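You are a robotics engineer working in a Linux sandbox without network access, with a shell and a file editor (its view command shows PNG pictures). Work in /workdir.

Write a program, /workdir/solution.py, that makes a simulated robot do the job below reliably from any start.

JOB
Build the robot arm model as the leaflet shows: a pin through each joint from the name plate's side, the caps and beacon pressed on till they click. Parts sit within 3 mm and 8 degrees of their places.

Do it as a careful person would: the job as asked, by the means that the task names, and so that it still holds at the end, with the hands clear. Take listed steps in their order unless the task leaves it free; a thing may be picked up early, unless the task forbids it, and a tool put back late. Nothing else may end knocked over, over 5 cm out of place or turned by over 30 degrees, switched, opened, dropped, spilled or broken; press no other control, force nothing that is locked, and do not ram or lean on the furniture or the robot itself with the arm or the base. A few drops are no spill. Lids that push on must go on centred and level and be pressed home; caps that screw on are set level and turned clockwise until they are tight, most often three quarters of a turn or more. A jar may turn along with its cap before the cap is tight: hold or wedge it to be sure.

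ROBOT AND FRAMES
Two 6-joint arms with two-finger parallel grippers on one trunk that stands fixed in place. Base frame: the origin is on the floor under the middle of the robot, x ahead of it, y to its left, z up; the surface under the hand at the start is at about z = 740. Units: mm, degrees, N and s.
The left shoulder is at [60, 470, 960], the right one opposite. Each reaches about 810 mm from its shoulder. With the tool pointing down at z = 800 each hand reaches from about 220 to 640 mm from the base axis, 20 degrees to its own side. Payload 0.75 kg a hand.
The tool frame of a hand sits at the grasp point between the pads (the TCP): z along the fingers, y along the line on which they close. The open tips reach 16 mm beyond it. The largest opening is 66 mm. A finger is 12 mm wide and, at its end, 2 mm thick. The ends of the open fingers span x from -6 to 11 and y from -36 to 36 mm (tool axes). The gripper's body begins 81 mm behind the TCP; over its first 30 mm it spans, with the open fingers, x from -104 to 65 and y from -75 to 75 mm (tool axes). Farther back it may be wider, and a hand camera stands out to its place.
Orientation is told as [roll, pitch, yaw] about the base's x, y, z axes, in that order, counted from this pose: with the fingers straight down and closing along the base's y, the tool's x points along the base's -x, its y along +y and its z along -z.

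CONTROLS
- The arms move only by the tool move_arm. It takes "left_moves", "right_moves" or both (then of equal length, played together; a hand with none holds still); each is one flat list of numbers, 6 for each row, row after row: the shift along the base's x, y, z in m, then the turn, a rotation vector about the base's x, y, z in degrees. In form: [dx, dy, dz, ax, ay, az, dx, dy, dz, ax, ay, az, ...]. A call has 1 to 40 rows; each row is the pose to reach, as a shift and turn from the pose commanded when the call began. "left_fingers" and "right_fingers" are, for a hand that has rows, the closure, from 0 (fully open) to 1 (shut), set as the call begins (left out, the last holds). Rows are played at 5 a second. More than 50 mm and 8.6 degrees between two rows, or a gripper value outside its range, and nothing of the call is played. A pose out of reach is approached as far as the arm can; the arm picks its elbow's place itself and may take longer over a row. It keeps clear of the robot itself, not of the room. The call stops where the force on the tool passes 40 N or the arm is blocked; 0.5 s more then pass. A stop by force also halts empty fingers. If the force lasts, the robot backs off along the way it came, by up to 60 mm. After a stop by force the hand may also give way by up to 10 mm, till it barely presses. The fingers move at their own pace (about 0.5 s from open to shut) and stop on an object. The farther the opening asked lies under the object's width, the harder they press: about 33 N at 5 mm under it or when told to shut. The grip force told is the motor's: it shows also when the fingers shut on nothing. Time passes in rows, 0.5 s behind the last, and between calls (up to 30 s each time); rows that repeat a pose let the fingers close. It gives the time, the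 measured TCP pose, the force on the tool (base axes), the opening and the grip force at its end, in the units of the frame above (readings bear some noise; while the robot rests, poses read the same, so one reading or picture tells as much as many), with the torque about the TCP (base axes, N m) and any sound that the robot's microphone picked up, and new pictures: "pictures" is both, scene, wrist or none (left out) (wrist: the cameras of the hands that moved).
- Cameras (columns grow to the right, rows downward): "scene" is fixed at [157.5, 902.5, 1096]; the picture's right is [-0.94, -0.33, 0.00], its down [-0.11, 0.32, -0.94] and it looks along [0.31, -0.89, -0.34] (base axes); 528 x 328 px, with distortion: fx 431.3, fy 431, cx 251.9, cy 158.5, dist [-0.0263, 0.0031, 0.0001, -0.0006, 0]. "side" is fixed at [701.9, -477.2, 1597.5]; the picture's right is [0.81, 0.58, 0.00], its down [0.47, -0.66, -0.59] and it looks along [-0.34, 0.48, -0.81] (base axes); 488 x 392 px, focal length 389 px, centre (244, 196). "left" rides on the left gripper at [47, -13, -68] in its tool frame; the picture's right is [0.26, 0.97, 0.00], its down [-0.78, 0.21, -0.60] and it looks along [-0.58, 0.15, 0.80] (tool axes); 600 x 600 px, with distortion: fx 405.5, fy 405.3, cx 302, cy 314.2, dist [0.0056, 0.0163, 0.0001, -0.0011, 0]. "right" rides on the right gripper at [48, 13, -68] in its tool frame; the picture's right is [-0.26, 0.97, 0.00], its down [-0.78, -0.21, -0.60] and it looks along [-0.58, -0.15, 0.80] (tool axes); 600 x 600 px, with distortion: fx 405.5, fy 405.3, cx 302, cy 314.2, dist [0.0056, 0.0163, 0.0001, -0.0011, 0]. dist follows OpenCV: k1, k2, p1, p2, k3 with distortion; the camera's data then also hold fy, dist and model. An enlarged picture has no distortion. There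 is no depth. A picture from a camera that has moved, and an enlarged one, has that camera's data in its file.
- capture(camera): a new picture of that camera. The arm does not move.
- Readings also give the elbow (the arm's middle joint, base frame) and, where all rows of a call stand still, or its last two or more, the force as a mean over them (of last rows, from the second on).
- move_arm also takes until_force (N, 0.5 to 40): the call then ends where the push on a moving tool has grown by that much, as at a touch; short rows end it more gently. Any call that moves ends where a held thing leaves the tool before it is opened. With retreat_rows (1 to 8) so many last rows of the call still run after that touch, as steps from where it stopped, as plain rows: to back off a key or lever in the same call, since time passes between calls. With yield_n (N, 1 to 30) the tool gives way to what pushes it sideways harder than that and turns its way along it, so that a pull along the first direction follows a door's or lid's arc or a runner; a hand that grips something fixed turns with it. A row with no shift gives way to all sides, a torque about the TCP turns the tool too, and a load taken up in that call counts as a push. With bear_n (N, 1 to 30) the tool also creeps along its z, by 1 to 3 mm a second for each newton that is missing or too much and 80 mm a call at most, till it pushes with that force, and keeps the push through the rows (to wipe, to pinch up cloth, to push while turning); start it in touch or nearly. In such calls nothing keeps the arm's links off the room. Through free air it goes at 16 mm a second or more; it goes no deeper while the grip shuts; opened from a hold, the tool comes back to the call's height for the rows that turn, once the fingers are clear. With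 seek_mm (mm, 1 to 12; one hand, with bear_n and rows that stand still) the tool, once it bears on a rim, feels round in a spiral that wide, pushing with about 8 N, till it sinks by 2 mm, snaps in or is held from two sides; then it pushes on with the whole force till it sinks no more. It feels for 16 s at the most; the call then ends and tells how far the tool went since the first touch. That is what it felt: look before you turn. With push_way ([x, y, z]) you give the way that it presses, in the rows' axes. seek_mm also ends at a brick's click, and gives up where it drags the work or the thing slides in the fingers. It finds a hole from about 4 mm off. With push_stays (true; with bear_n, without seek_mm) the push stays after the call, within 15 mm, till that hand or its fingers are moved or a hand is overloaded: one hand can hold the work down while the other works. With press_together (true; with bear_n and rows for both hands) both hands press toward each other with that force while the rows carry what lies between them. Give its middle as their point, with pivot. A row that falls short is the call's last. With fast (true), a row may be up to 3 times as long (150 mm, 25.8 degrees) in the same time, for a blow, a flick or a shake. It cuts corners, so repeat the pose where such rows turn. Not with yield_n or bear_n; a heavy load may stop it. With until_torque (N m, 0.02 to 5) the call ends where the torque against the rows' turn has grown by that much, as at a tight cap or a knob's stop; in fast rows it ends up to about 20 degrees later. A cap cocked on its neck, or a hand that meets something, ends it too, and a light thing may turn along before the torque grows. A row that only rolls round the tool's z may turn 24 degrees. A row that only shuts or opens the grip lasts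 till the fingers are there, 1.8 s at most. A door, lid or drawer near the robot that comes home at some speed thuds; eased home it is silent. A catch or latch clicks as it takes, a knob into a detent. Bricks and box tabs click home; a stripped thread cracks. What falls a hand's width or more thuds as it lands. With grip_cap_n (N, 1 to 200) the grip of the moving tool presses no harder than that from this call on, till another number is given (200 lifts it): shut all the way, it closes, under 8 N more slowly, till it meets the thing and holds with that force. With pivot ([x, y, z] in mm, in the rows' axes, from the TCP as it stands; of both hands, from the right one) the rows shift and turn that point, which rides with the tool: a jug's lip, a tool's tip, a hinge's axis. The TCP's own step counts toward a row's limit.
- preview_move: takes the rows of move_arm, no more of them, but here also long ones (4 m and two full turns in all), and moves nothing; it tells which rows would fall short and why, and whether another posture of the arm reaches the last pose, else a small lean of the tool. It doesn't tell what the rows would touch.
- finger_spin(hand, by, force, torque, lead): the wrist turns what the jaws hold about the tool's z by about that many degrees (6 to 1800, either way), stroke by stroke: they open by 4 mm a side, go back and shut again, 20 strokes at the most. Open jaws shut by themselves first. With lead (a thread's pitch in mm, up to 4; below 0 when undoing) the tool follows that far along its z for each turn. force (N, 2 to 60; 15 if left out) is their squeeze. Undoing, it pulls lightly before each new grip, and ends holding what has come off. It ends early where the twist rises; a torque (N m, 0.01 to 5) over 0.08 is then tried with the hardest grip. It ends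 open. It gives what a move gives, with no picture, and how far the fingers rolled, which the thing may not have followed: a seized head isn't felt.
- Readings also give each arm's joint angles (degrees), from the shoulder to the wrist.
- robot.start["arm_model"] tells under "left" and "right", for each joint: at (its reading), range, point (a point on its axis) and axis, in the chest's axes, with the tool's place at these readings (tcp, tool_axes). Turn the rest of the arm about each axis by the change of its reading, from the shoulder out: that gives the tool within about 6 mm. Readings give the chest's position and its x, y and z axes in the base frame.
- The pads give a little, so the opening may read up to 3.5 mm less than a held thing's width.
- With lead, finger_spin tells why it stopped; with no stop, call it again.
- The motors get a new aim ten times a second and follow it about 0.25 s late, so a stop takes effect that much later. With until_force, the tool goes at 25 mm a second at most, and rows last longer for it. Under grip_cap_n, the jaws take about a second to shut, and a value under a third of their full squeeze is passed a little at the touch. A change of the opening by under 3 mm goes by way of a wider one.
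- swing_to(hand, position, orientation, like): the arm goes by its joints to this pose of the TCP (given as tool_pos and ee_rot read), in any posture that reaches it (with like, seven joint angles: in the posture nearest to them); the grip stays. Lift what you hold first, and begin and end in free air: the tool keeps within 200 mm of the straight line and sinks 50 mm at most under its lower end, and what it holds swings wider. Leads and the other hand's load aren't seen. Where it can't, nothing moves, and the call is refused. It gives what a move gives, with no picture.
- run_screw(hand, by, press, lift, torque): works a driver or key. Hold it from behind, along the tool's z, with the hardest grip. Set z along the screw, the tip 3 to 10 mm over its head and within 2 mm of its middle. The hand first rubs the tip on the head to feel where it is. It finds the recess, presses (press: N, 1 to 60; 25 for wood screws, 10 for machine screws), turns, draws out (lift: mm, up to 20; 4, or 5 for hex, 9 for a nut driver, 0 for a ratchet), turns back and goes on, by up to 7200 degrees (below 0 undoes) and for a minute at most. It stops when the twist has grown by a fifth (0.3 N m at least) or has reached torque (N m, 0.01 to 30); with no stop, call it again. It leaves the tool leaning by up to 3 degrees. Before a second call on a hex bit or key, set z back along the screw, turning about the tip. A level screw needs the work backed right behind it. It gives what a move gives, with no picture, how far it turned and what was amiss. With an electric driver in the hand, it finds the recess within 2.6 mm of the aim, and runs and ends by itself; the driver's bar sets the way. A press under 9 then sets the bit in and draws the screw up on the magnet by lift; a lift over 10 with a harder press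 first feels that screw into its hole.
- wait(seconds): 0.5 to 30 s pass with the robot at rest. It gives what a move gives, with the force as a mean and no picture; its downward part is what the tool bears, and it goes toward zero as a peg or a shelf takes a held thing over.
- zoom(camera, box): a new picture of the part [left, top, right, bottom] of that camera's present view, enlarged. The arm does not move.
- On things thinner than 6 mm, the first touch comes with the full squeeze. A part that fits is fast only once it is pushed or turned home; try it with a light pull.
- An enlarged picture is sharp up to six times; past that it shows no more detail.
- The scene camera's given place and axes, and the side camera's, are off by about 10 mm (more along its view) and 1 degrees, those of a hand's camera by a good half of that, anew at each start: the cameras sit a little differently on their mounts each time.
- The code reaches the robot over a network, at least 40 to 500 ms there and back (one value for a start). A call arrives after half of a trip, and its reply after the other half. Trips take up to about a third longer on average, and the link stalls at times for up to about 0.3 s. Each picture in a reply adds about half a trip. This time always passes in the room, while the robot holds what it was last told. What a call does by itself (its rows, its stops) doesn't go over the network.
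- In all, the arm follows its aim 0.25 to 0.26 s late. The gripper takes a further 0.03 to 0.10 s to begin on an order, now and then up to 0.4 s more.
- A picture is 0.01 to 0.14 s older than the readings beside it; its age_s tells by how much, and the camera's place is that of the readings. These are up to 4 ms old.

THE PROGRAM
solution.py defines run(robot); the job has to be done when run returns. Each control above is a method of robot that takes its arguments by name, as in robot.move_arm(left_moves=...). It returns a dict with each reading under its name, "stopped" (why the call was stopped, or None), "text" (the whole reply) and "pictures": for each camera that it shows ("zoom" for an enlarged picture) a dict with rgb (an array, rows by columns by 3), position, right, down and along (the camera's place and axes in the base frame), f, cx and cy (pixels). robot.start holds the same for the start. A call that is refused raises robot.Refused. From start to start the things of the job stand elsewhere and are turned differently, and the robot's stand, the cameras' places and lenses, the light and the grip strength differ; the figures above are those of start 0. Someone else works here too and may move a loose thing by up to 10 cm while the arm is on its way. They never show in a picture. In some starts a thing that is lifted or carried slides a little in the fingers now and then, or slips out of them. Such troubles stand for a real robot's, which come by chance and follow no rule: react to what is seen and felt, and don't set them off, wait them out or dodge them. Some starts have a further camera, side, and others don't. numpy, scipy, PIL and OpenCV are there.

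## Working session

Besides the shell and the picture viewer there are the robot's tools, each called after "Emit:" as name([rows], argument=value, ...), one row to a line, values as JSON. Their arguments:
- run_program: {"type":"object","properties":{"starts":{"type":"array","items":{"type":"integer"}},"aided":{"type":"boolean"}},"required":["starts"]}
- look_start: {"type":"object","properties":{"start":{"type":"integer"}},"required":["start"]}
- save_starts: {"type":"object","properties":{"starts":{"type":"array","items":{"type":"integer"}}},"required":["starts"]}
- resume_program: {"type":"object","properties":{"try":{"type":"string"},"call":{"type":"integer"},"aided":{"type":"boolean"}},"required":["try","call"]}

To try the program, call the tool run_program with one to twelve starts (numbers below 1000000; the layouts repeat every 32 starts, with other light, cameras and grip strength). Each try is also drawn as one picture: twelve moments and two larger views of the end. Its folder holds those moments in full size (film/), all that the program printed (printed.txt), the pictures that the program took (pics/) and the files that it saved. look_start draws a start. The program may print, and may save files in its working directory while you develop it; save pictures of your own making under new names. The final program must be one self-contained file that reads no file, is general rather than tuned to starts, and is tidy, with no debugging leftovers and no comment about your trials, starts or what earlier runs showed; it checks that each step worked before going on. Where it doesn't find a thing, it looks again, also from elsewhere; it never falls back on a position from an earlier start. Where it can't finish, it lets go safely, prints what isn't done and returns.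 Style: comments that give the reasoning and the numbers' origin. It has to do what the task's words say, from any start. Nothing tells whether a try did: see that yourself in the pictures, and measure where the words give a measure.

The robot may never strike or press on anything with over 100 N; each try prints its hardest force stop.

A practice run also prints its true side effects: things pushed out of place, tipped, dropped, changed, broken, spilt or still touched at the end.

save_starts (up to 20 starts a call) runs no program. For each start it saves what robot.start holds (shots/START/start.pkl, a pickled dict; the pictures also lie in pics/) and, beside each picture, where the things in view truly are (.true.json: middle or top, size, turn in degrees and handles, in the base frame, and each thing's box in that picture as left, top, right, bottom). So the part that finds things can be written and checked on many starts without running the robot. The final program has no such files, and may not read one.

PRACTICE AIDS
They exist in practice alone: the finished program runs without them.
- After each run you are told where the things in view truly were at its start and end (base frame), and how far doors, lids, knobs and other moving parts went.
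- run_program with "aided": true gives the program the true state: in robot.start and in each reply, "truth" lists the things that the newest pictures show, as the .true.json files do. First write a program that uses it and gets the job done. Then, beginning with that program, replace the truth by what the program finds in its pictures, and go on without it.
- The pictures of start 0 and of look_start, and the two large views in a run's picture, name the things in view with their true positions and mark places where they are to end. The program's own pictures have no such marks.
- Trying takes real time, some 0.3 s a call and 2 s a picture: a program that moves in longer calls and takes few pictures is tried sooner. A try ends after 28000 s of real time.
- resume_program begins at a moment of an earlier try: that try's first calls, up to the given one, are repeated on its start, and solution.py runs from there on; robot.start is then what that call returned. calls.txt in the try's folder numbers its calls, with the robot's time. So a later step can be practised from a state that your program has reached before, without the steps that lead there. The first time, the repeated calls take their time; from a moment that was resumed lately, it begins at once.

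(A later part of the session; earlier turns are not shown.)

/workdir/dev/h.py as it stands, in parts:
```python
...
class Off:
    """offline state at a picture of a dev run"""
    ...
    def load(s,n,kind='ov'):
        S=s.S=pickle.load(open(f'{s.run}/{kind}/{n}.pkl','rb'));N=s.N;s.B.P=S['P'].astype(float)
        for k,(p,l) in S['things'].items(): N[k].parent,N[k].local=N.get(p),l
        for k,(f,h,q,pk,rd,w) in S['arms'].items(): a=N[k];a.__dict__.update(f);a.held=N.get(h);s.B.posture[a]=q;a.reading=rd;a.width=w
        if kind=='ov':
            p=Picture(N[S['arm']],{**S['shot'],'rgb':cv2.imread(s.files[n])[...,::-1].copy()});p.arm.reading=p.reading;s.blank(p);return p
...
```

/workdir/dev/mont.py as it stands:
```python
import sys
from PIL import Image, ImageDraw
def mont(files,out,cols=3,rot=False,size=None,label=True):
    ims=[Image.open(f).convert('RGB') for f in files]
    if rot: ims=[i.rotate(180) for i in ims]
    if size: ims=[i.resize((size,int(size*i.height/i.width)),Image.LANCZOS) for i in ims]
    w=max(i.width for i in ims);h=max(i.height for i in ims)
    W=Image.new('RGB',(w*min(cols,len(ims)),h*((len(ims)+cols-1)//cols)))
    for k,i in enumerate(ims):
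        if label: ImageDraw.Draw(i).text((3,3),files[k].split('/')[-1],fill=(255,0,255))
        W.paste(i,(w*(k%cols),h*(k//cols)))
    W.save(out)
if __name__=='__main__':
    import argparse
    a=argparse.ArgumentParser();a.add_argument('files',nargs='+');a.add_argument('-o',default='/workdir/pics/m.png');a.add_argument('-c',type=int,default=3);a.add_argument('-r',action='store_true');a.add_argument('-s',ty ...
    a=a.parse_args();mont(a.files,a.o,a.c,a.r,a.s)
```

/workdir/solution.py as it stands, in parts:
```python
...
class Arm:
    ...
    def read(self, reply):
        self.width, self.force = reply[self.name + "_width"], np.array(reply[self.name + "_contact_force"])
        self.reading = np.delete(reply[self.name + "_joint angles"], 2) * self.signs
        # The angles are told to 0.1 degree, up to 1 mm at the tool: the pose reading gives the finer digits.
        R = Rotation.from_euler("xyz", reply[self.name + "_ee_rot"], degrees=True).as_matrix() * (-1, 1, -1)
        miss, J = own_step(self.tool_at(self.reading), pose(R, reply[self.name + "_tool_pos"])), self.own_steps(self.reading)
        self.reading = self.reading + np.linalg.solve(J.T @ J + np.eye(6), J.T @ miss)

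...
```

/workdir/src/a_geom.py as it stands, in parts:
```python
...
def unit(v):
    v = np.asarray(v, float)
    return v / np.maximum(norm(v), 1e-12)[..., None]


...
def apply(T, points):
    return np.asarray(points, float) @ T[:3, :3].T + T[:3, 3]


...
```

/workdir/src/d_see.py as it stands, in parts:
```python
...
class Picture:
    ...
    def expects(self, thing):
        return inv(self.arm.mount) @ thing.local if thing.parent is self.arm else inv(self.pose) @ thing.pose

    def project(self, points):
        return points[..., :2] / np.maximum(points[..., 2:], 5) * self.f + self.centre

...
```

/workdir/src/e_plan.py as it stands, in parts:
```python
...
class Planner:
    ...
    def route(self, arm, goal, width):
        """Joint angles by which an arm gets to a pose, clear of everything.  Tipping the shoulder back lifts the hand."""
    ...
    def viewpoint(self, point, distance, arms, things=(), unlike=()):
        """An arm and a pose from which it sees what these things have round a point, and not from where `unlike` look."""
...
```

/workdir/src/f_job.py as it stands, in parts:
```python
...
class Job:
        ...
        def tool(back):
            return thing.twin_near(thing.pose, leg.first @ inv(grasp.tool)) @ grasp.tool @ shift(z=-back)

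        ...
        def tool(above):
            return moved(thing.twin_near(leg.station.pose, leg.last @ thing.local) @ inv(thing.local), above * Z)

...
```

```bash
cd /workdir; cat > dev/lint.py <<'E'
import dis,builtins,sys,types,re
src=open('/workdir/solution.py').read();G={};exec(compile(src,'solution.py','exec'),G)
attrs=set(re.findall(r'(?:def |self\.|arm\.)(\w+)(?=\(self|\(s,|\(s\)|[\w., ]* = )',src))
def walk(c):
    for i in dis.get_instructions(c):
        if i.opname in('LOAD_GLOBAL',) and i.argval not in G and not hasattr(builtins,i.argval): print('undefined',i.argval,c.co_name)
    for k in c.co_consts:
        if isinstance(k,types.CodeType): walk(k)
walk(compile(src,'solution.py','exec'))
for o,a in set(re.findall(r'\b(self|rig|planner|belief|kit|arm|part|thing|leg|grasp)\.(\w+)',src)):
    if a not in attrs and a not in('step','log'): print('attr?',o,a)
for n in set(re.findall(r'def (\w+)',src))|set(re.findall(r'^([A-Z_]+)\b',src,re.M)):
    if len(re.findall(r'\b'+n+r'\b',src))<2: print('unused',n)
E
echo "python dev/lint.py" >> dev/go; dev/go - 0 6; free -m | head -2
```

```text
RESUME = None; MAXSHAKE = 6
2231 lines
attr? self SURE
attr? belief SURE
attr? belief LIKELY
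unused __getattr__
               total        used        free      shared  buff/cache   available
Mem:            3984         307        3622          13         279        3677
```

Emit:
run_program(starts=[0,2,3,4,5,6,7,8,9,10], aided=true)

```text
start 0: the program ran to its end; ended at 1903 s after 984 calls; force stops 0; side effects: none; picture: runs/034_start0/film.png
truly, at the start (base frame, mm): model base middle [472.0, -49.0, 760.0], turned -89.0 degrees; pale green base ring middle [361.0, 131.0, 745.0], turned -95.0 degrees; green shoulder middle [666.0, 269.0, 769.0], turned -6.0 degrees; model motor middle [617.0, -207.0, 754.0], turned 30.0 degrees; cream upper arm middle [406.0, 433.0, 747.0], turned 121.0 degrees; green forearm middle [254.0, 65.0, 761.0], turned 72.0 degrees; steel counterweight middle [341.0, -299.0, 747.0], turned 76.0 degrees; cream gripper head middle [636.0, 95.0, 753.0], turned -38.0 degrees; orange finger middle [485.0, 138.0, 774.0], turned -90.0 degrees; orange finger middle [538.0, 138.0, 774.0], turned -90.0 degrees; black joint pin middle [450.0, -213.0, 757.0], turned -90.0 degrees; black joint pin middle [450.0, -261.0, 757.0], turned -90.0 degrees; black joint pin middle [450.0, -309.0, 757.0], turned -90.0 degrees; yellow cube middle [618.0, -49.0, 751.0], turned 34.0 degrees; green name plate middle [475.0, -363.0, 761.0], turned 0.0 degrees; blue pin cap middle [507.0, -213.0, 757.0], turned -90.0 degrees
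truly, at the end (base frame, mm): model base middle [385.0, -19.0, 760.0], turned -106.0 degrees; pale green base ring middle [402.0, 12.0, 759.0], turned -93.0 degrees; green shoulder middle [405.0, 26.0, 793.0], turned -104.0 degrees; model motor middle [412.0, 51.0, 795.0], turned 103.0 degrees; cream upper arm middle [404.0, 20.0, 850.0], turned -104.0 degrees; green forearm middle [400.0, 5.0, 895.0], turned -104.0 degrees; steel counterweight middle [415.0, 63.0, 921.0], turned 48.0 degrees; cream gripper head middle [379.0, -78.0, 889.0], turned -104.0 degrees; orange finger middle [378.0, -85.0, 882.0], turned -104.0 degrees; orange finger middle [372.0, -106.0, 880.0], turned -105.0 degrees; black joint pin middle [384.0, -55.0, 887.0], turned -104.0 degrees; black joint pin middle [405.0, 29.0, 896.0], turned -104.0 degrees; black joint pin middle [401.0, 12.0, 803.0], turned -104.0 degrees; yellow cube middle [372.0, -93.0, 765.0], turned -16.0 degrees; green name plate middle [340.0, -35.0, 769.0], turned 74.0 degrees; blue pin cap middle [404.0, -60.0, 887.0], turned -104.0 degrees

start 2: the program ran to its end; ended at 2086 s after 1058 calls; force stops 0; side effects: none; picture: runs/034_start2/film.png
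truly, at the start (base frame, mm): model base middle [408.0, -3.0, 760.0], turned -5.0 degrees; pale green base ring middle [724.0, 297.0, 745.0], turned -91.0 degrees; green shoulder middle [635.0, 218.0, 769.0], turned -60.0 degrees; model motor middle [540.0, 107.0, 754.0], turned 116.0 degrees; cream upper arm middle [603.0, 26.0, 747.0], turned -145.0 degrees; green forearm middle [436.0, 274.0, 767.0], turned 167.0 degrees; steel counterweight middle [555.0, -82.0, 747.0], turned 132.0 degrees; cream gripper head middle [374.0, 218.0, 755.0], turned 22.0 degrees; orange finger middle [473.0, 189.0, 774.0], turned -72.0 degrees; orange finger middle [523.0, 206.0, 774.0], turned -72.0 degrees; black joint pin middle [547.0, -241.0, 757.0], turned -124.0 degrees; black joint pin middle [519.0, -281.0, 757.0], turned -124.0 degrees; black joint pin middle [492.0, -321.0, 757.0], turned -124.0 degrees; yellow cube middle [330.0, -306.0, 751.0], turned 51.0 degrees; green name plate middle [482.0, -379.0, 761.0], turned -34.0 degrees; blue pin cap middle [593.0, -273.0, 757.0], turned -124.0 degrees
truly, at the end (base frame, mm): model base middle [372.0, 2.0, 760.0], turned -101.0 degrees; pale green base ring middle [386.0, 35.0, 759.0], turned -38.0 degrees; green shoulder middle [389.0, 49.0, 793.0], turned -100.0 degrees; model motor middle [394.0, 75.0, 795.0], turned 16.0 degrees; cream upper arm middle [388.0, 43.0, 850.0], turned 80.0 degrees; green forearm middle [385.0, 28.0, 895.0], turned -100.0 degrees; steel counterweight middle [395.0, 87.0, 921.0], turned -167.0 degrees; cream gripper head middle [369.0, -57.0, 889.0], turned -101.0 degrees; orange finger middle [368.0, -63.0, 882.0], turned -100.0 degrees; orange finger middle [364.0, -85.0, 880.0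], turned -101.0 degrees; black joint pin middle [373.0, -34.0, 887.0], turned -101.0 degrees; black joint pin middle [388.0, 52.0, 896.0], turned -101.0 degrees; black joint pin middle [385.0, 35.0, 803.0], turned -100.0 degrees; yellow cube middle [365.0, -72.0, 765.0], turned 169.0 degrees; green name plate middle [329.0, -17.0, 769.0], turned 79.0 degrees; blue pin cap middle [393.0, -37.0, 887.0], turned -101.0 degrees

start 3: the program ran to its end; ended at 768 s after 408 calls; force stops 0; side effects: arm upper is still touched; picture: runs/034_start3/film.png
truly, at the start (base frame, mm): model base middle [483.0, -8.0, 760.0], turned -179.0 degrees; pale green base ring middle [342.0, 154.0, 745.0], turned -86.0 degrees; green shoulder middle [550.0, -187.0, 769.0], turned -3.0 degrees; model motor middle [451.0, 100.0, 754.0], turned -126.0 degrees; cream upper arm middle [617.0, 70.0, 747.0], turned -101.0 degrees; green forearm middle [739.0, 285.0, 761.0], turned 156.0 degrees; steel counterweight middle [633.0, -100.0, 747.0], turned 2.0 degrees; cream gripper head middle [342.0, 266.0, 753.0], turned 172.0 degrees; orange finger middle [502.0, 161.0, 774.0], turned -88.0 degrees; orange finger middle [555.0, 162.0, 774.0], turned -88.0 degrees; black joint pin middle [322.0, -211.0, 757.0], turned -62.0 degrees; black joint pin middle [345.0, -253.0, 757.0], turned -62.0 degrees; black joint pin middle [367.0, -296.0, 757.0], turned -62.0 degrees; yellow cube middle [526.0, -388.0, 751.0], turned 99.0 degrees; green name plate middle [414.0, -332.0, 761.0], turned 28.0 degrees; blue pin cap middle [372.0, -184.0, 757.0], turned -62.0 degrees
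truly, at the end (base frame, mm): model base middle [366.0, -4.0, 760.0], turned -100.0 degrees; pale green base ring middle [380.0, 28.0, 759.0], turned -81.0 degrees; green shoulder middle [383.0, 43.0, 793.0], turned -101.0 degrees; model motor middle [387.0, 69.0, 795.0], turned -146.0 degrees; cream upper arm middle [399.0, -146.0, 1095.0], turned -179.0 degrees; green forearm middle [739.0, 285.0, 761.0], turned 156.0 degrees; steel counterweight middle [633.0, -100.0, 747.0], turned 2.0 degrees; cream gripper head middle [342.0, 266.0, 753.0], turned 172.0 degrees; orange finger middle [502.0, 161.0, 774.0], turned -88.0 degrees; orange finger middle [555.0, 162.0, 774.0], turned -88.0 degrees; black joint pin middle [322.0, -211.0, 757.0], turned -62.0 degrees; black joint pin middle [345.0, -253.0, 757.0], turned -62.0 degrees; black joint pin middle [367.0, -296.0, 757.0], turned -62.0 degrees; yellow cube middle [361.0, -79.0, 765.0], turned 79.0 degrees; green name plate middle [414.0, -332.0, 761.0], turned 28.0 degrees; blue pin cap middle [372.0, -184.0, 757.0], turned -62.0 degrees
                          ^^^^^^^^^^^^^^^^^^^^^^^^^^^^^^
RuntimeError: dev stop

start 4: the program ran to its end; ended at 255 s after 150 calls; force stops 0; side effects: arm cube is still touched; picture: runs/034_start4/film.png
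truly, at the start (base frame, mm): model base middle [520.0, -59.0, 760.0], turned -11.0 degrees; pale green base ring middle [712.0, 288.0, 745.0], turned 171.0 degrees; green shoulder middle [649.0, 122.0, 769.0], turned 108.0 degrees; model motor middle [657.0, -99.0, 754.0], turned 163.0 degrees; cream upper arm middle [306.0, 45.0, 747.0], turned -78.0 degrees; green forearm middle [518.0, 373.0, 763.0], turned -127.0 degrees; steel counterweight middle [739.0, -249.0, 747.0], turned 43.0 degrees; cream gripper head middle [389.0, 169.0, 753.0], turned -70.0 degrees; orange finger middle [485.0, 138.0, 774.0], turned -90.0 degrees; orange finger middle [538.0, 138.0, 774.0], turned -90.0 degrees; black joint pin middle [465.0, -233.0, 757.0], turned -93.0 degrees; black joint pin middle [463.0, -280.0, 757.0], turned -93.0 degrees; black joint pin middle [460.0, -328.0, 757.0], turned -93.0 degrees; yellow cube middle [547.0, 65.0, 751.0], turned -108.0 degrees; green name plate middle [482.0, -384.0, 761.0], turned -3.0 degrees; blue pin cap middle [521.0, -235.0, 757.0], turned -93.0 degrees
truly, at the end (base frame, mm): model base middle [382.0, -16.0, 760.0], turned -100.0 degrees; pale green base ring middle [395.0, 18.0, 759.0], turned 107.0 degrees; green shoulder middle [649.0, 122.0, 769.0], turned 108.0 degrees; model motor middle [657.0, -99.0, 754.0], turned 163.0 degrees; cream upper arm middle [248.0, 28.0, 747.0], turned -79.0 degrees; green forearm middle [518.0, 373.0, 763.0], turned -127.0 degrees; steel counterweight middle [739.0, -249.0, 747.0], turned 43.0 degrees; cream gripper head middle [389.0, 169.0, 753.0], turned -70.0 degrees; orange finger middle [485.0, 138.0, 774.0], turned -90.0 degrees; orange finger middle [538.0, 138.0,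 774.0], turned -90.0 degrees; black joint pin middle [465.0, -233.0, 757.0], turned -93.0 degrees; black joint pin middle [463.0, -280.0, 757.0], turned -93.0 degrees; black joint pin middle [460.0, -328.0, 757.0], turned -93.0 degrees; yellow cube middle [377.0, -89.0, 768.0], turned 170.0 degrees; green name plate middle [482.0, -384.0, 761.0], turned -3.0 degrees; blue pin cap middle [521.0, -235.0, 757.0], turned -93.0 degrees
                          ^^^^^^^^^^^^^^^^^^^^^^^^^^^^^^
RuntimeError: dev stop

start 5: the program ran to its end; ended at 723 s after 353 calls; force stops 0; side effects: none; picture: runs/034_start5/film.png
truly, at the start (base frame, mm): model base middle [473.0, -26.0, 760.0], turned -93.0 degrees; pale green base ring middle [630.0, 279.0, 745.0], turned 20.0 degrees; green shoulder middle [351.0, 57.0, 769.0], turned 46.0 degrees; model motor middle [317.0, -337.0, 754.0], turned 0.0 degrees; cream upper arm middle [604.0, 21.0, 747.0], turned 164.0 degrees; green forearm middle [382.0, 292.0, 761.0], turned -77.0 degrees; steel counterweight middle [559.0, -133.0, 747.0], turned -76.0 degrees; cream gripper head middle [613.0, 296.0, 753.0], turned 121.0 degrees; orange finger middle [482.0, 155.0, 774.0], turned -93.0 degrees; orange finger middle [535.0, 153.0, 774.0], turned -93.0 degrees; black joint pin middle [523.0, -210.0, 757.0], turned -102.0 degrees; black joint pin middle [513.0, -257.0, 757.0], turned -102.0 degrees; black joint pin middle [504.0, -304.0, 757.0], turned -102.0 degrees; yellow cube middle [658.0, -178.0, 751.0], turned 114.0 degrees; green name plate middle [517.0, -362.0, 761.0], turned -12.0 degrees; blue pin cap middle [579.0, -221.0, 757.0], turned -102.0 degrees
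truly, at the end (base frame, mm): model base middle [381.0, -13.0, 760.0], turned -99.0 degrees; pale green base ring middle [394.0, 20.0, 759.0], turned -149.0 degrees; green shoulder middle [397.0, 34.0, 793.0], turned -98.0 degrees; model motor middle [401.0, 60.0, 795.0], turned 178.0 degrees; cream upper arm middle [400.0, 496.0, 753.0], turned -58.0 degrees; green forearm middle [382.0, 292.0, 761.0], turned -77.0 degrees; steel counterweight middle [559.0, -133.0, 747.0], turned -76.0 degrees; cream gripper head middle [304.0, 178.0, 753.0], turned 0.0 degrees; orange finger middle [482.0, 155.0, 774.0], turned -93.0 degrees; orange finger middle [535.0, 153.0, 774.0], turned -93.0 degrees; black joint pin middle [523.0, -210.0, 757.0], turned -102.0 degrees; black joint pin middle [513.0, -257.0, 757.0], turned -102.0 degrees; black joint pin middle [504.0, -304.0, 757.0], turned -102.0 degrees; yellow cube middle [377.0, -88.0, 765.0], turned -100.0 degrees; green name plate middle [517.0, -362.0, 761.0], turned -12.0 degrees; blue pin cap middle [579.0, -221.0, 757.0], turned -102.0 degrees
                          ^^^^^^^^^^^^^^^^^^^^^^^^^^^^^^
RuntimeError: dev stop

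start 6: the program ran to its end; ended at 1769 s after 840 calls; force stops 0; side effects: none; picture: runs/034_start6/film.png
truly, at the start (base frame, mm): model base middle [373.0, -72.0, 760.0], turned 30.0 degrees; pale green base ring middle [687.0, 157.0, 745.0], turned 115.0 degrees; green shoulder middle [632.0, 50.0, 769.0], turned -131.0 degrees; model motor middle [569.0, -253.0, 754.0], turned 160.0 degrees; cream upper arm middle [393.0, 203.0, 753.0], turned 161.0 degrees; green forearm middle [452.0, 340.0, 765.0], turned 84.0 degrees; steel counterweight middle [743.0, -373.0, 747.0], turned -97.0 degrees; cream gripper head middle [606.0, 230.0, 753.0], turned -68.0 degrees; orange finger middle [444.0, 106.0, 774.0], turned -101.0 degrees; orange finger middle [496.0, 96.0, 774.0], turned -101.0 degrees; black joint pin middle [345.0, -325.0, 757.0], turned -57.0 degrees; black joint pin middle [371.0, -365.0, 757.0], turned -57.0 degrees; black joint pin middle [398.0, -406.0, 757.0], turned -57.0 degrees; yellow cube middle [559.0, -164.0, 751.0], turned 168.0 degrees; green name plate middle [448.0, -437.0, 761.0], turned 33.0 degrees; blue pin cap middle [392.0, -294.0, 757.0], turned -57.0 degrees
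truly, at the end (base frame, mm): model base middle [378.0, -27.0, 760.0], turned -102.0 degrees; pale green base ring middle [394.0, 5.0, 759.0], turned 146.0 degrees; green shoulder middle [396.0, 19.0, 793.0], turned -101.0 degrees; model motor middle [401.0, 45.0, 795.0], turned -103.0 degrees; cream upper arm middle [395.0, 13.0, 850.0], turned 79.0 degrees; green forearm middle [392.0, -2.0, 895.0], turned -101.0 degrees; steel counterweight middle [404.0, 57.0, 921.0], turned -42.0 degrees; cream gripper head middle [376.0, -86.0, 889.0], turned -101.0 degrees; orange finger middle [375.0, -93.0, 882.0], turned -101.0 degrees; orange finger middle [371.0, -114.0, 880.0], turned -101.0 degrees; black joint pin middle [379.0, -63.0, 887.0], turned -101.0 degrees; black joint pin middle [396.0, 22.0, 896.0], turned -101.0 degrees; black joint pin middle [392.0, 5.0, 803.0], turned -101.0 degrees; yellow cube middle [371.0, -102.0, 765.0], turned -102.0 degrees; green name plate middle [335.0, -46.0, 769.0], turned 78.0 degrees; blue pin cap middle [399.0, -67.0, 887.0], turned -101.0 degrees

start 7: the program ran to its end; ended at 1838 s after 884 calls; force stops 0; side effects: none; picture: runs/034_start7/film.png
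truly, at the start (base frame, mm): model base middle [505.0, -45.0, 760.0], turned -92.0 degrees; pale green base ring middle [643.0, 236.0, 745.0], turned -105.0 degrees; green shoulder middle [641.0, 101.0, 769.0], turned 139.0 degrees; model motor middle [414.0, -40.0, 754.0], turned 156.0 degrees; cream upper arm middle [496.0, 108.0, 751.0], turned -104.0 degrees; green forearm middle [652.0, 339.0, 761.0], turned 15.0 degrees; steel counterweight middle [647.0, -122.0, 747.0], turned 152.0 degrees; cream gripper head middle [327.0, 85.0, 753.0], turned -150.0 degrees; orange finger middle [478.0, 147.0, 774.0], turned -89.0 degrees; orange finger middle [531.0, 148.0, 774.0], turned -89.0 degrees; black joint pin middle [525.0, -215.0, 757.0], turned -83.0 degrees; black joint pin middle [531.0, -263.0, 757.0], turned -83.0 degrees; black joint pin middle [536.0, -311.0, 757.0], turned -83.0 degrees; yellow cube middle [270.0, -261.0, 751.0], turned -85.0 degrees; green name plate middle [567.0, -362.0, 761.0], turned 7.0 degrees; blue pin cap middle [582.0, -209.0, 757.0], turned -83.0 degrees
truly, at the end (base frame, mm): model base middle [385.0, -25.0, 760.0], turned -102.0 degrees; pale green base ring middle [400.0, 8.0, 759.0], turned 169.0 degrees; green shoulder middle [403.0, 22.0, 793.0], turned -101.0 degrees; model motor middle [408.0, 48.0, 795.0], turned 21.0 degrees; cream upper arm middle [402.0, 16.0, 850.0], turned 79.0 degrees; green forearm middle [399.0, 1.0, 895.0], turned -101.0 degrees; steel counterweight middle [410.0, 60.0, 921.0], turned -148.0 degrees; cream gripper head middle [382.0, -83.0, 889.0], turned -101.0 degrees; orange finger middle [381.0, -90.0, 882.0], turned -101.0 degrees; orange finger middle [376.0, -111.0, 880.0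], turned 79.0 degrees; black joint pin middle [385.0, -61.0, 887.0], turned -101.0 degrees; black joint pin middle [402.0, 25.0, 896.0], turned -101.0 degrees; black joint pin middle [399.0, 8.0, 803.0], turned -101.0 degrees; yellow cube middle [377.0, -99.0, 765.0], turned -12.0 degrees; green name plate middle [342.0, -44.0, 769.0], turned 78.0 degrees; blue pin cap middle [406.0, -65.0, 887.0], turned -101.0 degrees

start 8: the program ran to its end; ended at 748 s after 333 calls; force stops 0; side effects: arm cube is still touched; picture: runs/034_start8/film.png
truly, at the start (base frame, mm): model base middle [521.0, -8.0, 760.0], turned 177.0 degrees; pale green base ring middle [325.0, 355.0, 745.0], turned 35.0 degrees; green shoulder middle [324.0, 81.0, 769.0], turned 90.0 degrees; model motor middle [509.0, -335.0, 754.0], turned -33.0 degrees; cream upper arm middle [282.0, 226.0, 747.0], turned -172.0 degrees; green forearm middle [704.0, 288.0, 761.0], turned 63.0 degrees; steel counterweight middle [559.0, -209.0, 747.0], turned -119.0 degrees; cream gripper head middle [649.0, 172.0, 753.0], turned 94.0 degrees; orange finger middle [483.0, 152.0, 774.0], turned -89.0 degrees; orange finger middle [536.0, 152.0, 774.0], turned -89.0 degrees; black joint pin middle [306.0, -251.0, 757.0], turned -61.0 degrees; black joint pin middle [329.0, -293.0, 757.0], turned -61.0 degrees; black joint pin middle [352.0, -335.0, 757.0], turned -61.0 degrees; yellow cube middle [539.0, -414.0, 751.0], turned 122.0 degrees; green name plate middle [400.0, -370.0, 761.0], turned 29.0 degrees; blue pin cap middle [355.0, -224.0, 757.0], turned -61.0 degrees
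truly, at the end (base frame, mm): model base middle [391.0, -25.0, 760.0], turned -103.0 degrees; pale green base ring middle [408.0, 7.0, 759.0], turned 117.0 degrees; green shoulder middle [324.0, 81.0, 769.0], turned 90.0 degrees; model motor middle [527.0, -237.0, 754.0], turned -33.0 degrees; cream upper arm middle [282.0, 226.0, 747.0], turned -172.0 degrees; green forearm middle [704.0, 288.0, 761.0], turned 63.0 degrees; steel counterweight middle [559.0, -209.0, 747.0], turned -119.0 degrees; cream gripper head middle [649.0, 172.0, 753.0], turned 94.0 degrees; orange finger middle [483.0, 152.0, 774.0], turned -89.0 degrees; orange finger middle [536.0, 152.0, 774.0], turned -89.0 degrees; black joint pin middle [306.0, -251.0, 757.0], turned -61.0 degrees; black joint pin middle [329.0, -293.0, 757.0], turned -61.0 degrees; black joint pin middle [352.0, -335.0, 757.0], turned -61.0 degrees; yellow cube middle [384.0, -98.0, 770.0], turned -13.0 degrees; green name plate middle [400.0, -370.0, 761.0], turned 29.0 degrees; blue pin cap middle [355.0, -224.0, 757.0], turned -61.0 degrees
                          ^^^^^^^^^^^^^^^^^^^^^^^^^^^^^^
RuntimeError: dev stop

start 9: the program ran to its end; ended at 1392 s after 764 calls; force stops 0; side effects: none; picture: runs/034_start9/film.png
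truly, at the start (base frame, mm): model base middle [550.0, -22.0, 760.0], turned 126.0 degrees; pale green base ring middle [625.0, 280.0, 745.0], turned -90.0 degrees; green shoulder middle [353.0, 42.0, 769.0], turned 70.0 degrees; model motor middle [384.0, -78.0, 754.0], turned 40.0 degrees; cream upper arm middle [368.0, 185.0, 750.0], turned 141.0 degrees; green forearm middle [728.0, 289.0, 761.0], turned -56.0 degrees; steel counterweight middle [412.0, -127.0, 747.0], turned 121.0 degrees; cream gripper head middle [565.0, 336.0, 755.0], turned -133.0 degrees; orange finger middle [485.0, 138.0, 774.0], turned -90.0 degrees; orange finger middle [538.0, 138.0, 774.0], turned -90.0 degrees; black joint pin middle [450.0, -213.0, 757.0], turned -90.0 degrees; black joint pin middle [450.0, -261.0, 757.0], turned -90.0 degrees; black joint pin middle [450.0, -309.0, 757.0], turned -90.0 degrees; yellow cube middle [318.0, -376.0, 751.0], turned 76.0 degrees; green name plate middle [475.0, -363.0, 761.0], turned 0.0 degrees; blue pin cap middle [507.0, -213.0, 757.0], turned -90.0 degrees
truly, at the end (base frame, mm): model base middle [372.0, -10.0, 760.0], turned -109.0 degrees; pale green base ring middle [391.0, 20.0, 759.0], turned -138.0 degrees; green shoulder middle [395.0, 34.0, 793.0], turned -107.0 degrees; model motor middle [403.0, 59.0, 795.0], turned -49.0 degrees; cream upper arm middle [394.0, 29.0, 850.0], turned 73.0 degrees; green forearm middle [389.0, 14.0, 895.0], turned -107.0 degrees; steel counterweight middle [407.0, 71.0, 921.0], turned 103.0 degrees; cream gripper head middle [363.0, -68.0, 889.0], turned -107.0 degrees; orange finger middle [362.0, -75.0, 882.0], turned -107.0 degrees; orange finger middle [355.0, -96.0, 880.0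], turned -108.0 degrees; black joint pin middle [369.0, -46.0, 887.0], turned -107.0 degrees; black joint pin middle [395.0, 38.0, 896.0], turned -107.0 degrees; black joint pin middle [390.0, 21.0, 803.0], turned -107.0 degrees; yellow cube middle [356.0, -83.0, 765.0], turned 161.0 degrees; green name plate middle [327.0, -24.0, 769.0], turned -108.0 degrees; blue pin cap middle [388.0, -52.0, 887.0], turned -107.0 degrees

start 10: the program ran to its end; ended at 1325 s after 735 calls; force stops 0; side effects: arm hand is still touched; picture: runs/034_start10/film.png
truly, at the start (base frame, mm): model base middle [419.0, -38.0, 760.0], turned 158.0 degrees; pale green base ring middle [365.0, 279.0, 745.0], turned -59.0 degrees; green shoulder middle [655.0, 96.0, 769.0], turned 78.0 degrees; model motor middle [584.0, -18.0, 754.0], turned -13.0 degrees; cream upper arm middle [457.0, 127.0, 753.0], turned 20.0 degrees; green forearm middle [666.0, 355.0, 761.0], turned 99.0 degrees; steel counterweight middle [704.0, -301.0, 747.0], turned 162.0 degrees; cream gripper head middle [656.0, 235.0, 753.0], turned -16.0 degrees; orange finger middle [514.0, 148.0, 774.0], turned -90.0 degrees; orange finger middle [567.0, 148.0, 774.0], turned -90.0 degrees; black joint pin middle [546.0, -208.0, 757.0], turned -117.0 degrees; black joint pin middle [524.0, -251.0, 757.0], turned -117.0 degrees; black joint pin middle [502.0, -294.0, 757.0], turned -117.0 degrees; yellow cube middle [341.0, -234.0, 751.0], turned -61.0 degrees; green name plate middle [499.0, -353.0, 761.0], turned -27.0 degrees; blue pin cap middle [596.0, -234.0, 757.0], turned -117.0 degrees
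truly, at the end (base frame, mm): model base middle [371.0, -16.0, 760.0], turned -103.0 degrees; pale green base ring middle [387.0, 16.0, 759.0], turned -127.0 degrees; green shoulder middle [390.0, 30.0, 793.0], turned -103.0 degrees; model motor middle [396.0, 56.0, 795.0], turned 11.0 degrees; cream upper arm middle [389.0, 27.0, 850.0], turned 77.0 degrees; green forearm middle [386.0, 14.0, 896.0], turned -103.0 degrees; steel counterweight middle [400.0, 74.0, 917.0], turned -153.0 degrees; cream gripper head middle [367.0, -68.0, 952.0], turned -103.0 degrees; orange finger middle [514.0, 148.0, 774.0], turned -90.0 degrees; orange finger middle [567.0, 148.0, 774.0], turned -90.0 degrees; black joint pin middle [517.0, -217.0, 751.0], turned -132.0 degrees; black joint pin middle [390.0, 38.0, 895.0], turned -103.0 degrees; black joint pin middle [386.0, 17.0, 803.0], turned -103.0 degrees; yellow cube middle [362.0, -90.0, 765.0], turned -13.0 degrees; green name plate middle [499.0, -375.0, 761.0], turned -30.0 degrees; blue pin cap middle [586.0, -253.0, 751.0], turned -83.0 degrees
                          ^^^^^^^^^^^^^^^^^^^^^^^^^^^^^^
RuntimeError: dev stop
```

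```bash
cd /workdir; cat > dev/sm <<'E'
#!/bin/bash
# sm run : one block of setbacks per start
for d in $(ls -dv /workdir/runs/$1*); do echo "== ${d##*/} $(grep CHECKPOINT $d/log.txt | tail -2 | head -1 | cut -c1-60) $(grep -c DONE $d/log.txt)"; grep -E "TROUBLE|UNSEAT|Error|STUCK| aside|Trouble:" $d/log.txt | sed -E 's/ [0-9]+s / /; s/TROUBLE (the )?//' | cut -c1-70 | head -${2:-14} | tr '\n' ';'; echo; done
E
chmod +x dev/sm; dev/sm 034
```

```text
== 034_start0 972 1867s CHECKPOINT base cpu 221 1
177 aside upper arm left 12;180 upper arm is not where it was;199 upper arm is not where it was;225 upper arm is not where it was;270 upper arm is not where it was;296 upper arm is not where it was;322 upper arm is not where it was;375 STUCK;555 STUCK;576 STUCK;588 STUCK;791 STUCK;806 STUCK;815 STUCK;
== 034_start2 1046 2042s CHECKPOINT base cpu 236 1
40 aside beacon right 0.0;137 STUCK;194 STUCK;206 STUCK;215 STUCK;684 beacon does not sit right;735 STUCK;759 STUCK;783 STUCK;807 STUCK;831 STUCK;834 name plate does not go into its seat;891 STUCK;915 STUCK;
== 034_start3 408 767s CHECKPOINT upper arm shaken cpu 71 1
114 cube or its place is not to be seen;154 cube or its place is not to be seen;191 cube or its place is not to be seen;228 cube or its place is not to be seen;263 cube or its place is not to be seen;297 cube or its place is not to be seen;408 upper arm is not where it was;    if s.shakes > MAXSHAKE or s.px.n > MAXCALL or os.path.exists('/wor;RuntimeError: dev stop;
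== 034_start4 150 251s CHECKPOINT cube shaken cpu 43 1
40 aside upper arm left 0.0;137 cube or its place is not to be seen;140 there is no place to lay down the cube;142 there is no place to lay down the cube;144 there is no place to lay down the cube;146 there is no place to lay down the cube;148 there is no place to lay down the cube;150 there is no place to lay down the cube;    if s.shakes > MAXSHAKE or s.px.n > MAXCALL or os.path.exists('/wor;RuntimeError: dev stop;
== 034_start5 353 722s CHECKPOINT upper arm shaken cpu 59 1
40 aside shoulder left 0.0;83 aside gripper head left 0.0;211 STUCK;220 STUCK;264 upper arm or its place is not to be seen;293 upper arm does not lie as planned for;299 upper arm does not lie as planned for;303 upper arm does not lie as planned for;307 upper arm does not lie as planned for;311 upper arm is not where it was;353 upper arm is not to be found;    if s.shakes > MAXSHAKE or s.px.n > MAXCALL or os.path.exists('/wor;RuntimeError: dev stop;
== 034_start6 828 1727s CHECKPOINT base cpu 191 1
188 upper arm is not where it was;365 STUCK;593 wrist cap or its place is not to be seen;757 STUCK;769 STUCK;811 STUCK;
== 034_start7 872 1797s CHECKPOINT base cpu 213 1
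40 aside motor right 0.0;62 base is not where it was;214 upper arm is not where it was;233 upper arm is not where it was;281 STUCK;293 STUCK;452 STUCK;464 STUCK;521 elbow cap or its place is not to be seen;838 STUCK;847 STUCK;856 STUCK;
== 034_start8 333 746s CHECKPOINT cube shaken cpu 54 1
109 cube or its place is not to be seen;146 cube or its place is not to be seen;183 cube or its place is not to be seen;220 cube or its place is not to be seen;257 cube or its place is not to be seen;294 cube or its place is not to be seen;333 cube or its place is not to be seen;    if s.shakes > MAXSHAKE or s.px.n > MAXCALL or os.path.exists('/wor;RuntimeError: dev stop;
== 034_start9 751 1351s CHECKPOINT base cpu 163 1
40 aside shoulder left 0.0;57 aside motor right 0.0;493 STUCK;534 STUCK;546 STUCK;694 STUCK;712 beacon does not sit right;
== 034_start10 735 1324s CHECKPOINT gripper head shaken cpu 226 1
118 aside shoulder left 12;195 STUCK;204 STUCK;213 STUCK;327 right arm was stopped: stopped in row 11 (right hand): the held th;339 fingers shut to 0 mm on the shoulder cap;345 no hand gets at the shoulder cap;349 no hand gets at the shoulder cap;463 elbow pin does not lie as planned for;497 elbow cap is not where it was;559 STUCK;660 STUCK;681 STUCK;699 STUCK;
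```

```bash
cd /workdir; cat > dev/lw <<'E'
#!/bin/bash
# lw run_start from to : log with only the wanted scores
cat /workdir/runs/$1/log.txt | awk -v a=${2:-0} -v b=${3:-99999} '($1+0>=a && $1+0<=b)' | grep -v CHECKP | sed -E 's/ [a-z]+:[0-9]+//g; s/ [0-9]+s / /; s/ look//' | tr -s ' ' | cut -c1-130 | tr '\n' '|'; echo
E
chmod +x dev/lw; dev/lw 034_start3 106 114; dev/lw 034_start4 126 137; dev/lw 034_start8 102 109; python dev/mont.py -c 3 -s 500 -o pics/m.png runs/034_start3/ov/114.jpg runs/034_start4/ov/137.jpg runs/034_start8/ov/109.jpg
```

```text
106 grip cube [-0.8 0.5 -0.2 0. -0.1 0. ] 20.8|109 r *bas:82 *cub:52|109 at [-0.5 -2.2 16.4] [0.3 0.1 0. ] [-5. -5.4 0.2]|111 r *bas:74 *cub:48|111 at [-1.7 0.4 11.4] [ 0.2 -0.1 -0. ] [-2.6 -2.5 1.3]|113 r *bas:None *cub:44|114 r *bas:None *cub:47|114 TROUBLE the cube or its place is not to be seen|
126 r *bas:45 *cub:27|127 l *bas:58 *cub:32|128 r *bas:48 *cub:28|129 l *bas:54 *cub:33|129 at [ 2.8 -2.6 32.3] [13.1 -1.1 -0.1] [-0.9 -3. 2.4]|131 r *bas:40 *cub:7|132 l *bas:38 *cub:36|132 at [-0.1 3.3 19.3] [-0.9 0.4 -0.2] [-2.3 -2. 4.9]|134 r *bas:25 *cub:8|135 l *bas:17 *cub:36|136 r *bas:24 *cub:12|137 l *bas:19 *cub:35|137 TROUBLE the cube or its place is not to be seen|
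103 grip cube [ 0.3 0.5 -0.5 0. -0. 0.3] 21.1|106 r *bas:76 *cub:83|106 at [-1.2 0. 17.3] [ 0.6 0.3 -0.1] [-4.2 -4.8 1.9]|108 r *bas:None *cub:79|109 r *bas:None *cub:79|109 TROUBLE the cube or its place is not to be seen|
```

View /workdir/pics/m.png

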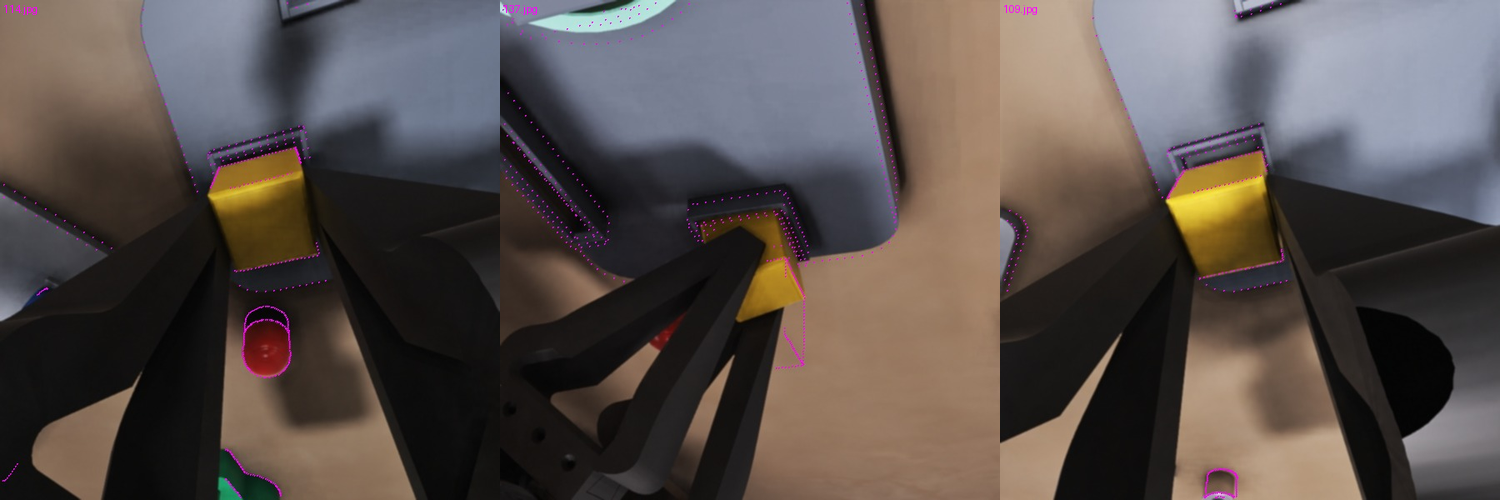

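```bash
cd /workdir; dev/lw 034_start4 112 125; R=runs/034_start4/ov; python dev/mont.py -c 4 -s 420 -o pics/m.png $R/{118,120,126,127}.jpg; cat > dev/m5.py <<'E'
from h import *
for r,n in (('034_start3',109),('034_start8',106)):
  o=Off(r);o.load(n);pl=o.pl;L,R=o.arms;part=o.kit.cube;gate=apply(part.goal, part.tip + part.depth * Z)
  for d in (260,330):
    try:
        a,T=pl.viewpoint(gate,d,[L],(part,part.mate),[(R.tool@R.mount)[:3,3]]);print(unit(T[:3,3]-gate));pl.route(L,T,66)
    except Trouble as e: print(d,e)
E
cd dev; python m5.py
```

```text
113 l *rin:35|114 r *rin:34|114 sits ring [-0.1 -0.4 -0.3 -0.1 0.2 0. ]|114 plan cube [6.1] [('right', 22, 51, 50)]|117 r *cub:43|119 r *cub:33|120 r *cub:35|122 grip cube [-0.4 -0.6 0.3 0.1 -0.2 0.1] 21.1|
260 no hand gets a view of the place
[0.49 0.79 0.38]
260 no hand gets a view of the place
[-0.03  0.88  0.48]Traceback (most recent call last):
  File "/workdir/dev/mont.py", line 16, in <module>
    a=a.parse_args();mont(a.files,a.o,a.c,a.r,a.s)
                     ~~~~^^^^^^^^^^^^^^^^^^^^^^^^^
  File "/workdir/dev/mont.py", line 4, in mont
    ims=[Image.open(f).convert('RGB') for f in files]
         ~~~~~~~~~~^^^
    fp = builtins.open(filename, "rb")
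FileNotFoundError: [Errno 2] No such file or directory: 'runs/034_start4/ov/118.jpg'
```

View /workdir/pics/m.png

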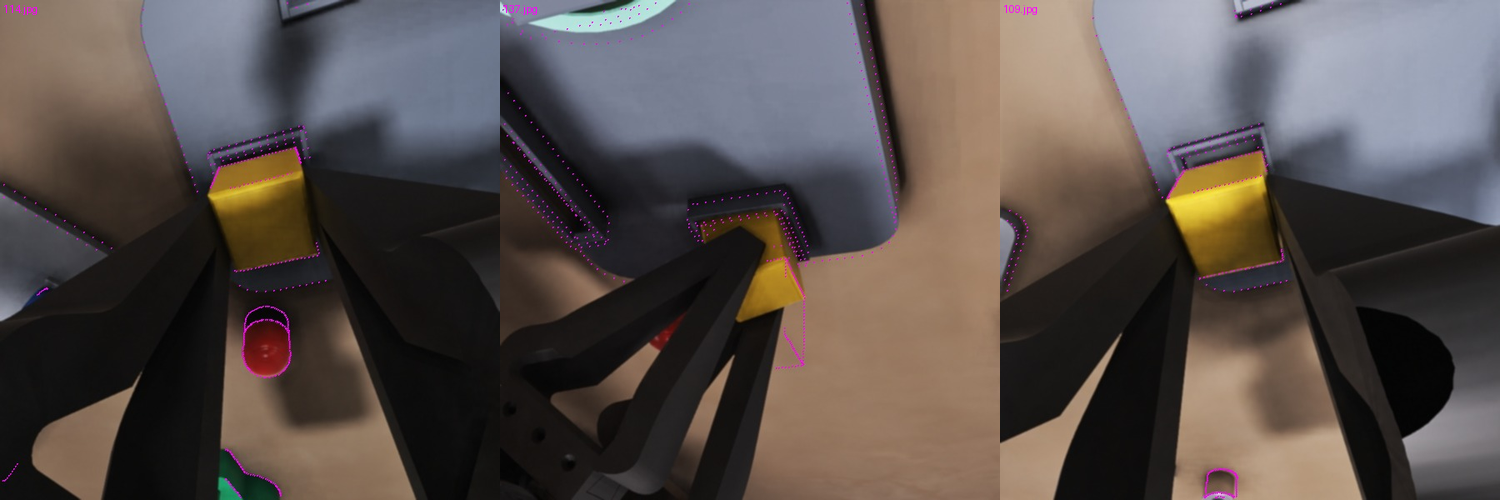

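```bash
cd /workdir; R=runs/034_start4/ov; python dev/mont.py -c 4 -s 450 -o pics/m.png $R/{114,117,120,126}.jpg; grep -E "^(114|117|120|126) .*look" runs/034_start4/log.txt; grep found runs/034_start4/log.txt | cut -d' ' -f4-6 | tr '\n' ' '; cat > dev/m5.py <<'E'
from h import *
for s in (0,2,3,4,5,6,7,8,9,10):
  o=Off(f'034_start{s}');o.load(o.ns[30]);print(s,[a.white for a in o.arms])
o=Off('034_start4');p=o.load(126);t=o.kit.cube;u,v=p.project(apply(p.expects(t),t.shape.middle)).astype(int);print(p.hsv[v-40:v+41:20,u]*(360/255,.39,.39))
E
cd dev; python m5.py
```

```text
114 209s    look r fintra:40 bas:73 grihea:36 innfin:69 *rin:34
117 220s    look r fintra:43 sho:80 *cub:43
120 222s    look r sho:80 *cub:35
126 242s    look r *bas:45 elbpin:48 wripin:36 *cub:27
finger tray 61 pin tray 76 shoulder 77 (array([654., forearm 67 (array([525., upper arm 75 gripper head 53 ring 82 (array([718., cube 61 (array([551., beacon 86 (array([ motor 80 (array([ counterweight 58 (array([ base [382. -22. 0 [array([1.03, 0.97, 1.  ], dtype=float32), array([1.01, 0.97, 1.02], dtype=float32)]
2 [array([0.99, 0.96, 1.05], dtype=float32), array([1.  , 0.98, 1.02], dtype=float32)]
3 [array([1.  , 0.99, 1.01], dtype=float32), array([0.99, 0.98, 1.03], dtype=float32)]
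4 [array([0.96, 0.99, 1.05], dtype=float32), array([0.99, 0.98, 1.03], dtype=float32)]
5 [array([1.01, 0.97, 1.02], dtype=float32), array([1.  , 0.98, 1.02], dtype=float32)]
6 [array([1.02, 0.97, 1.01], dtype=float32), array([1.02, 0.97, 1.01], dtype=float32)]
7 [array([1.01, 0.97, 1.03], dtype=float32), array([1.05, 0.96, 0.99], dtype=float32)]
8 [array([0.98, 1.  , 1.02], dtype=float32), array([0.98, 0.99, 1.03], dtype=float32)]
9 [array([1.03, 0.97, 1.  ], dtype=float32), array([0.99, 0.97, 1.04], dtype=float32)]
10 [array([1.01, 0.98, 1.01], dtype=float32), array([1.  , 0.98, 1.01], dtype=float32)]
[[32.47 80.73 35.49]
 [31.06 81.51 32.76]
 [32.47 81.12 29.64]
 [31.06 82.29 27.3 ]
 [35.29 81.12 33.93]]
```

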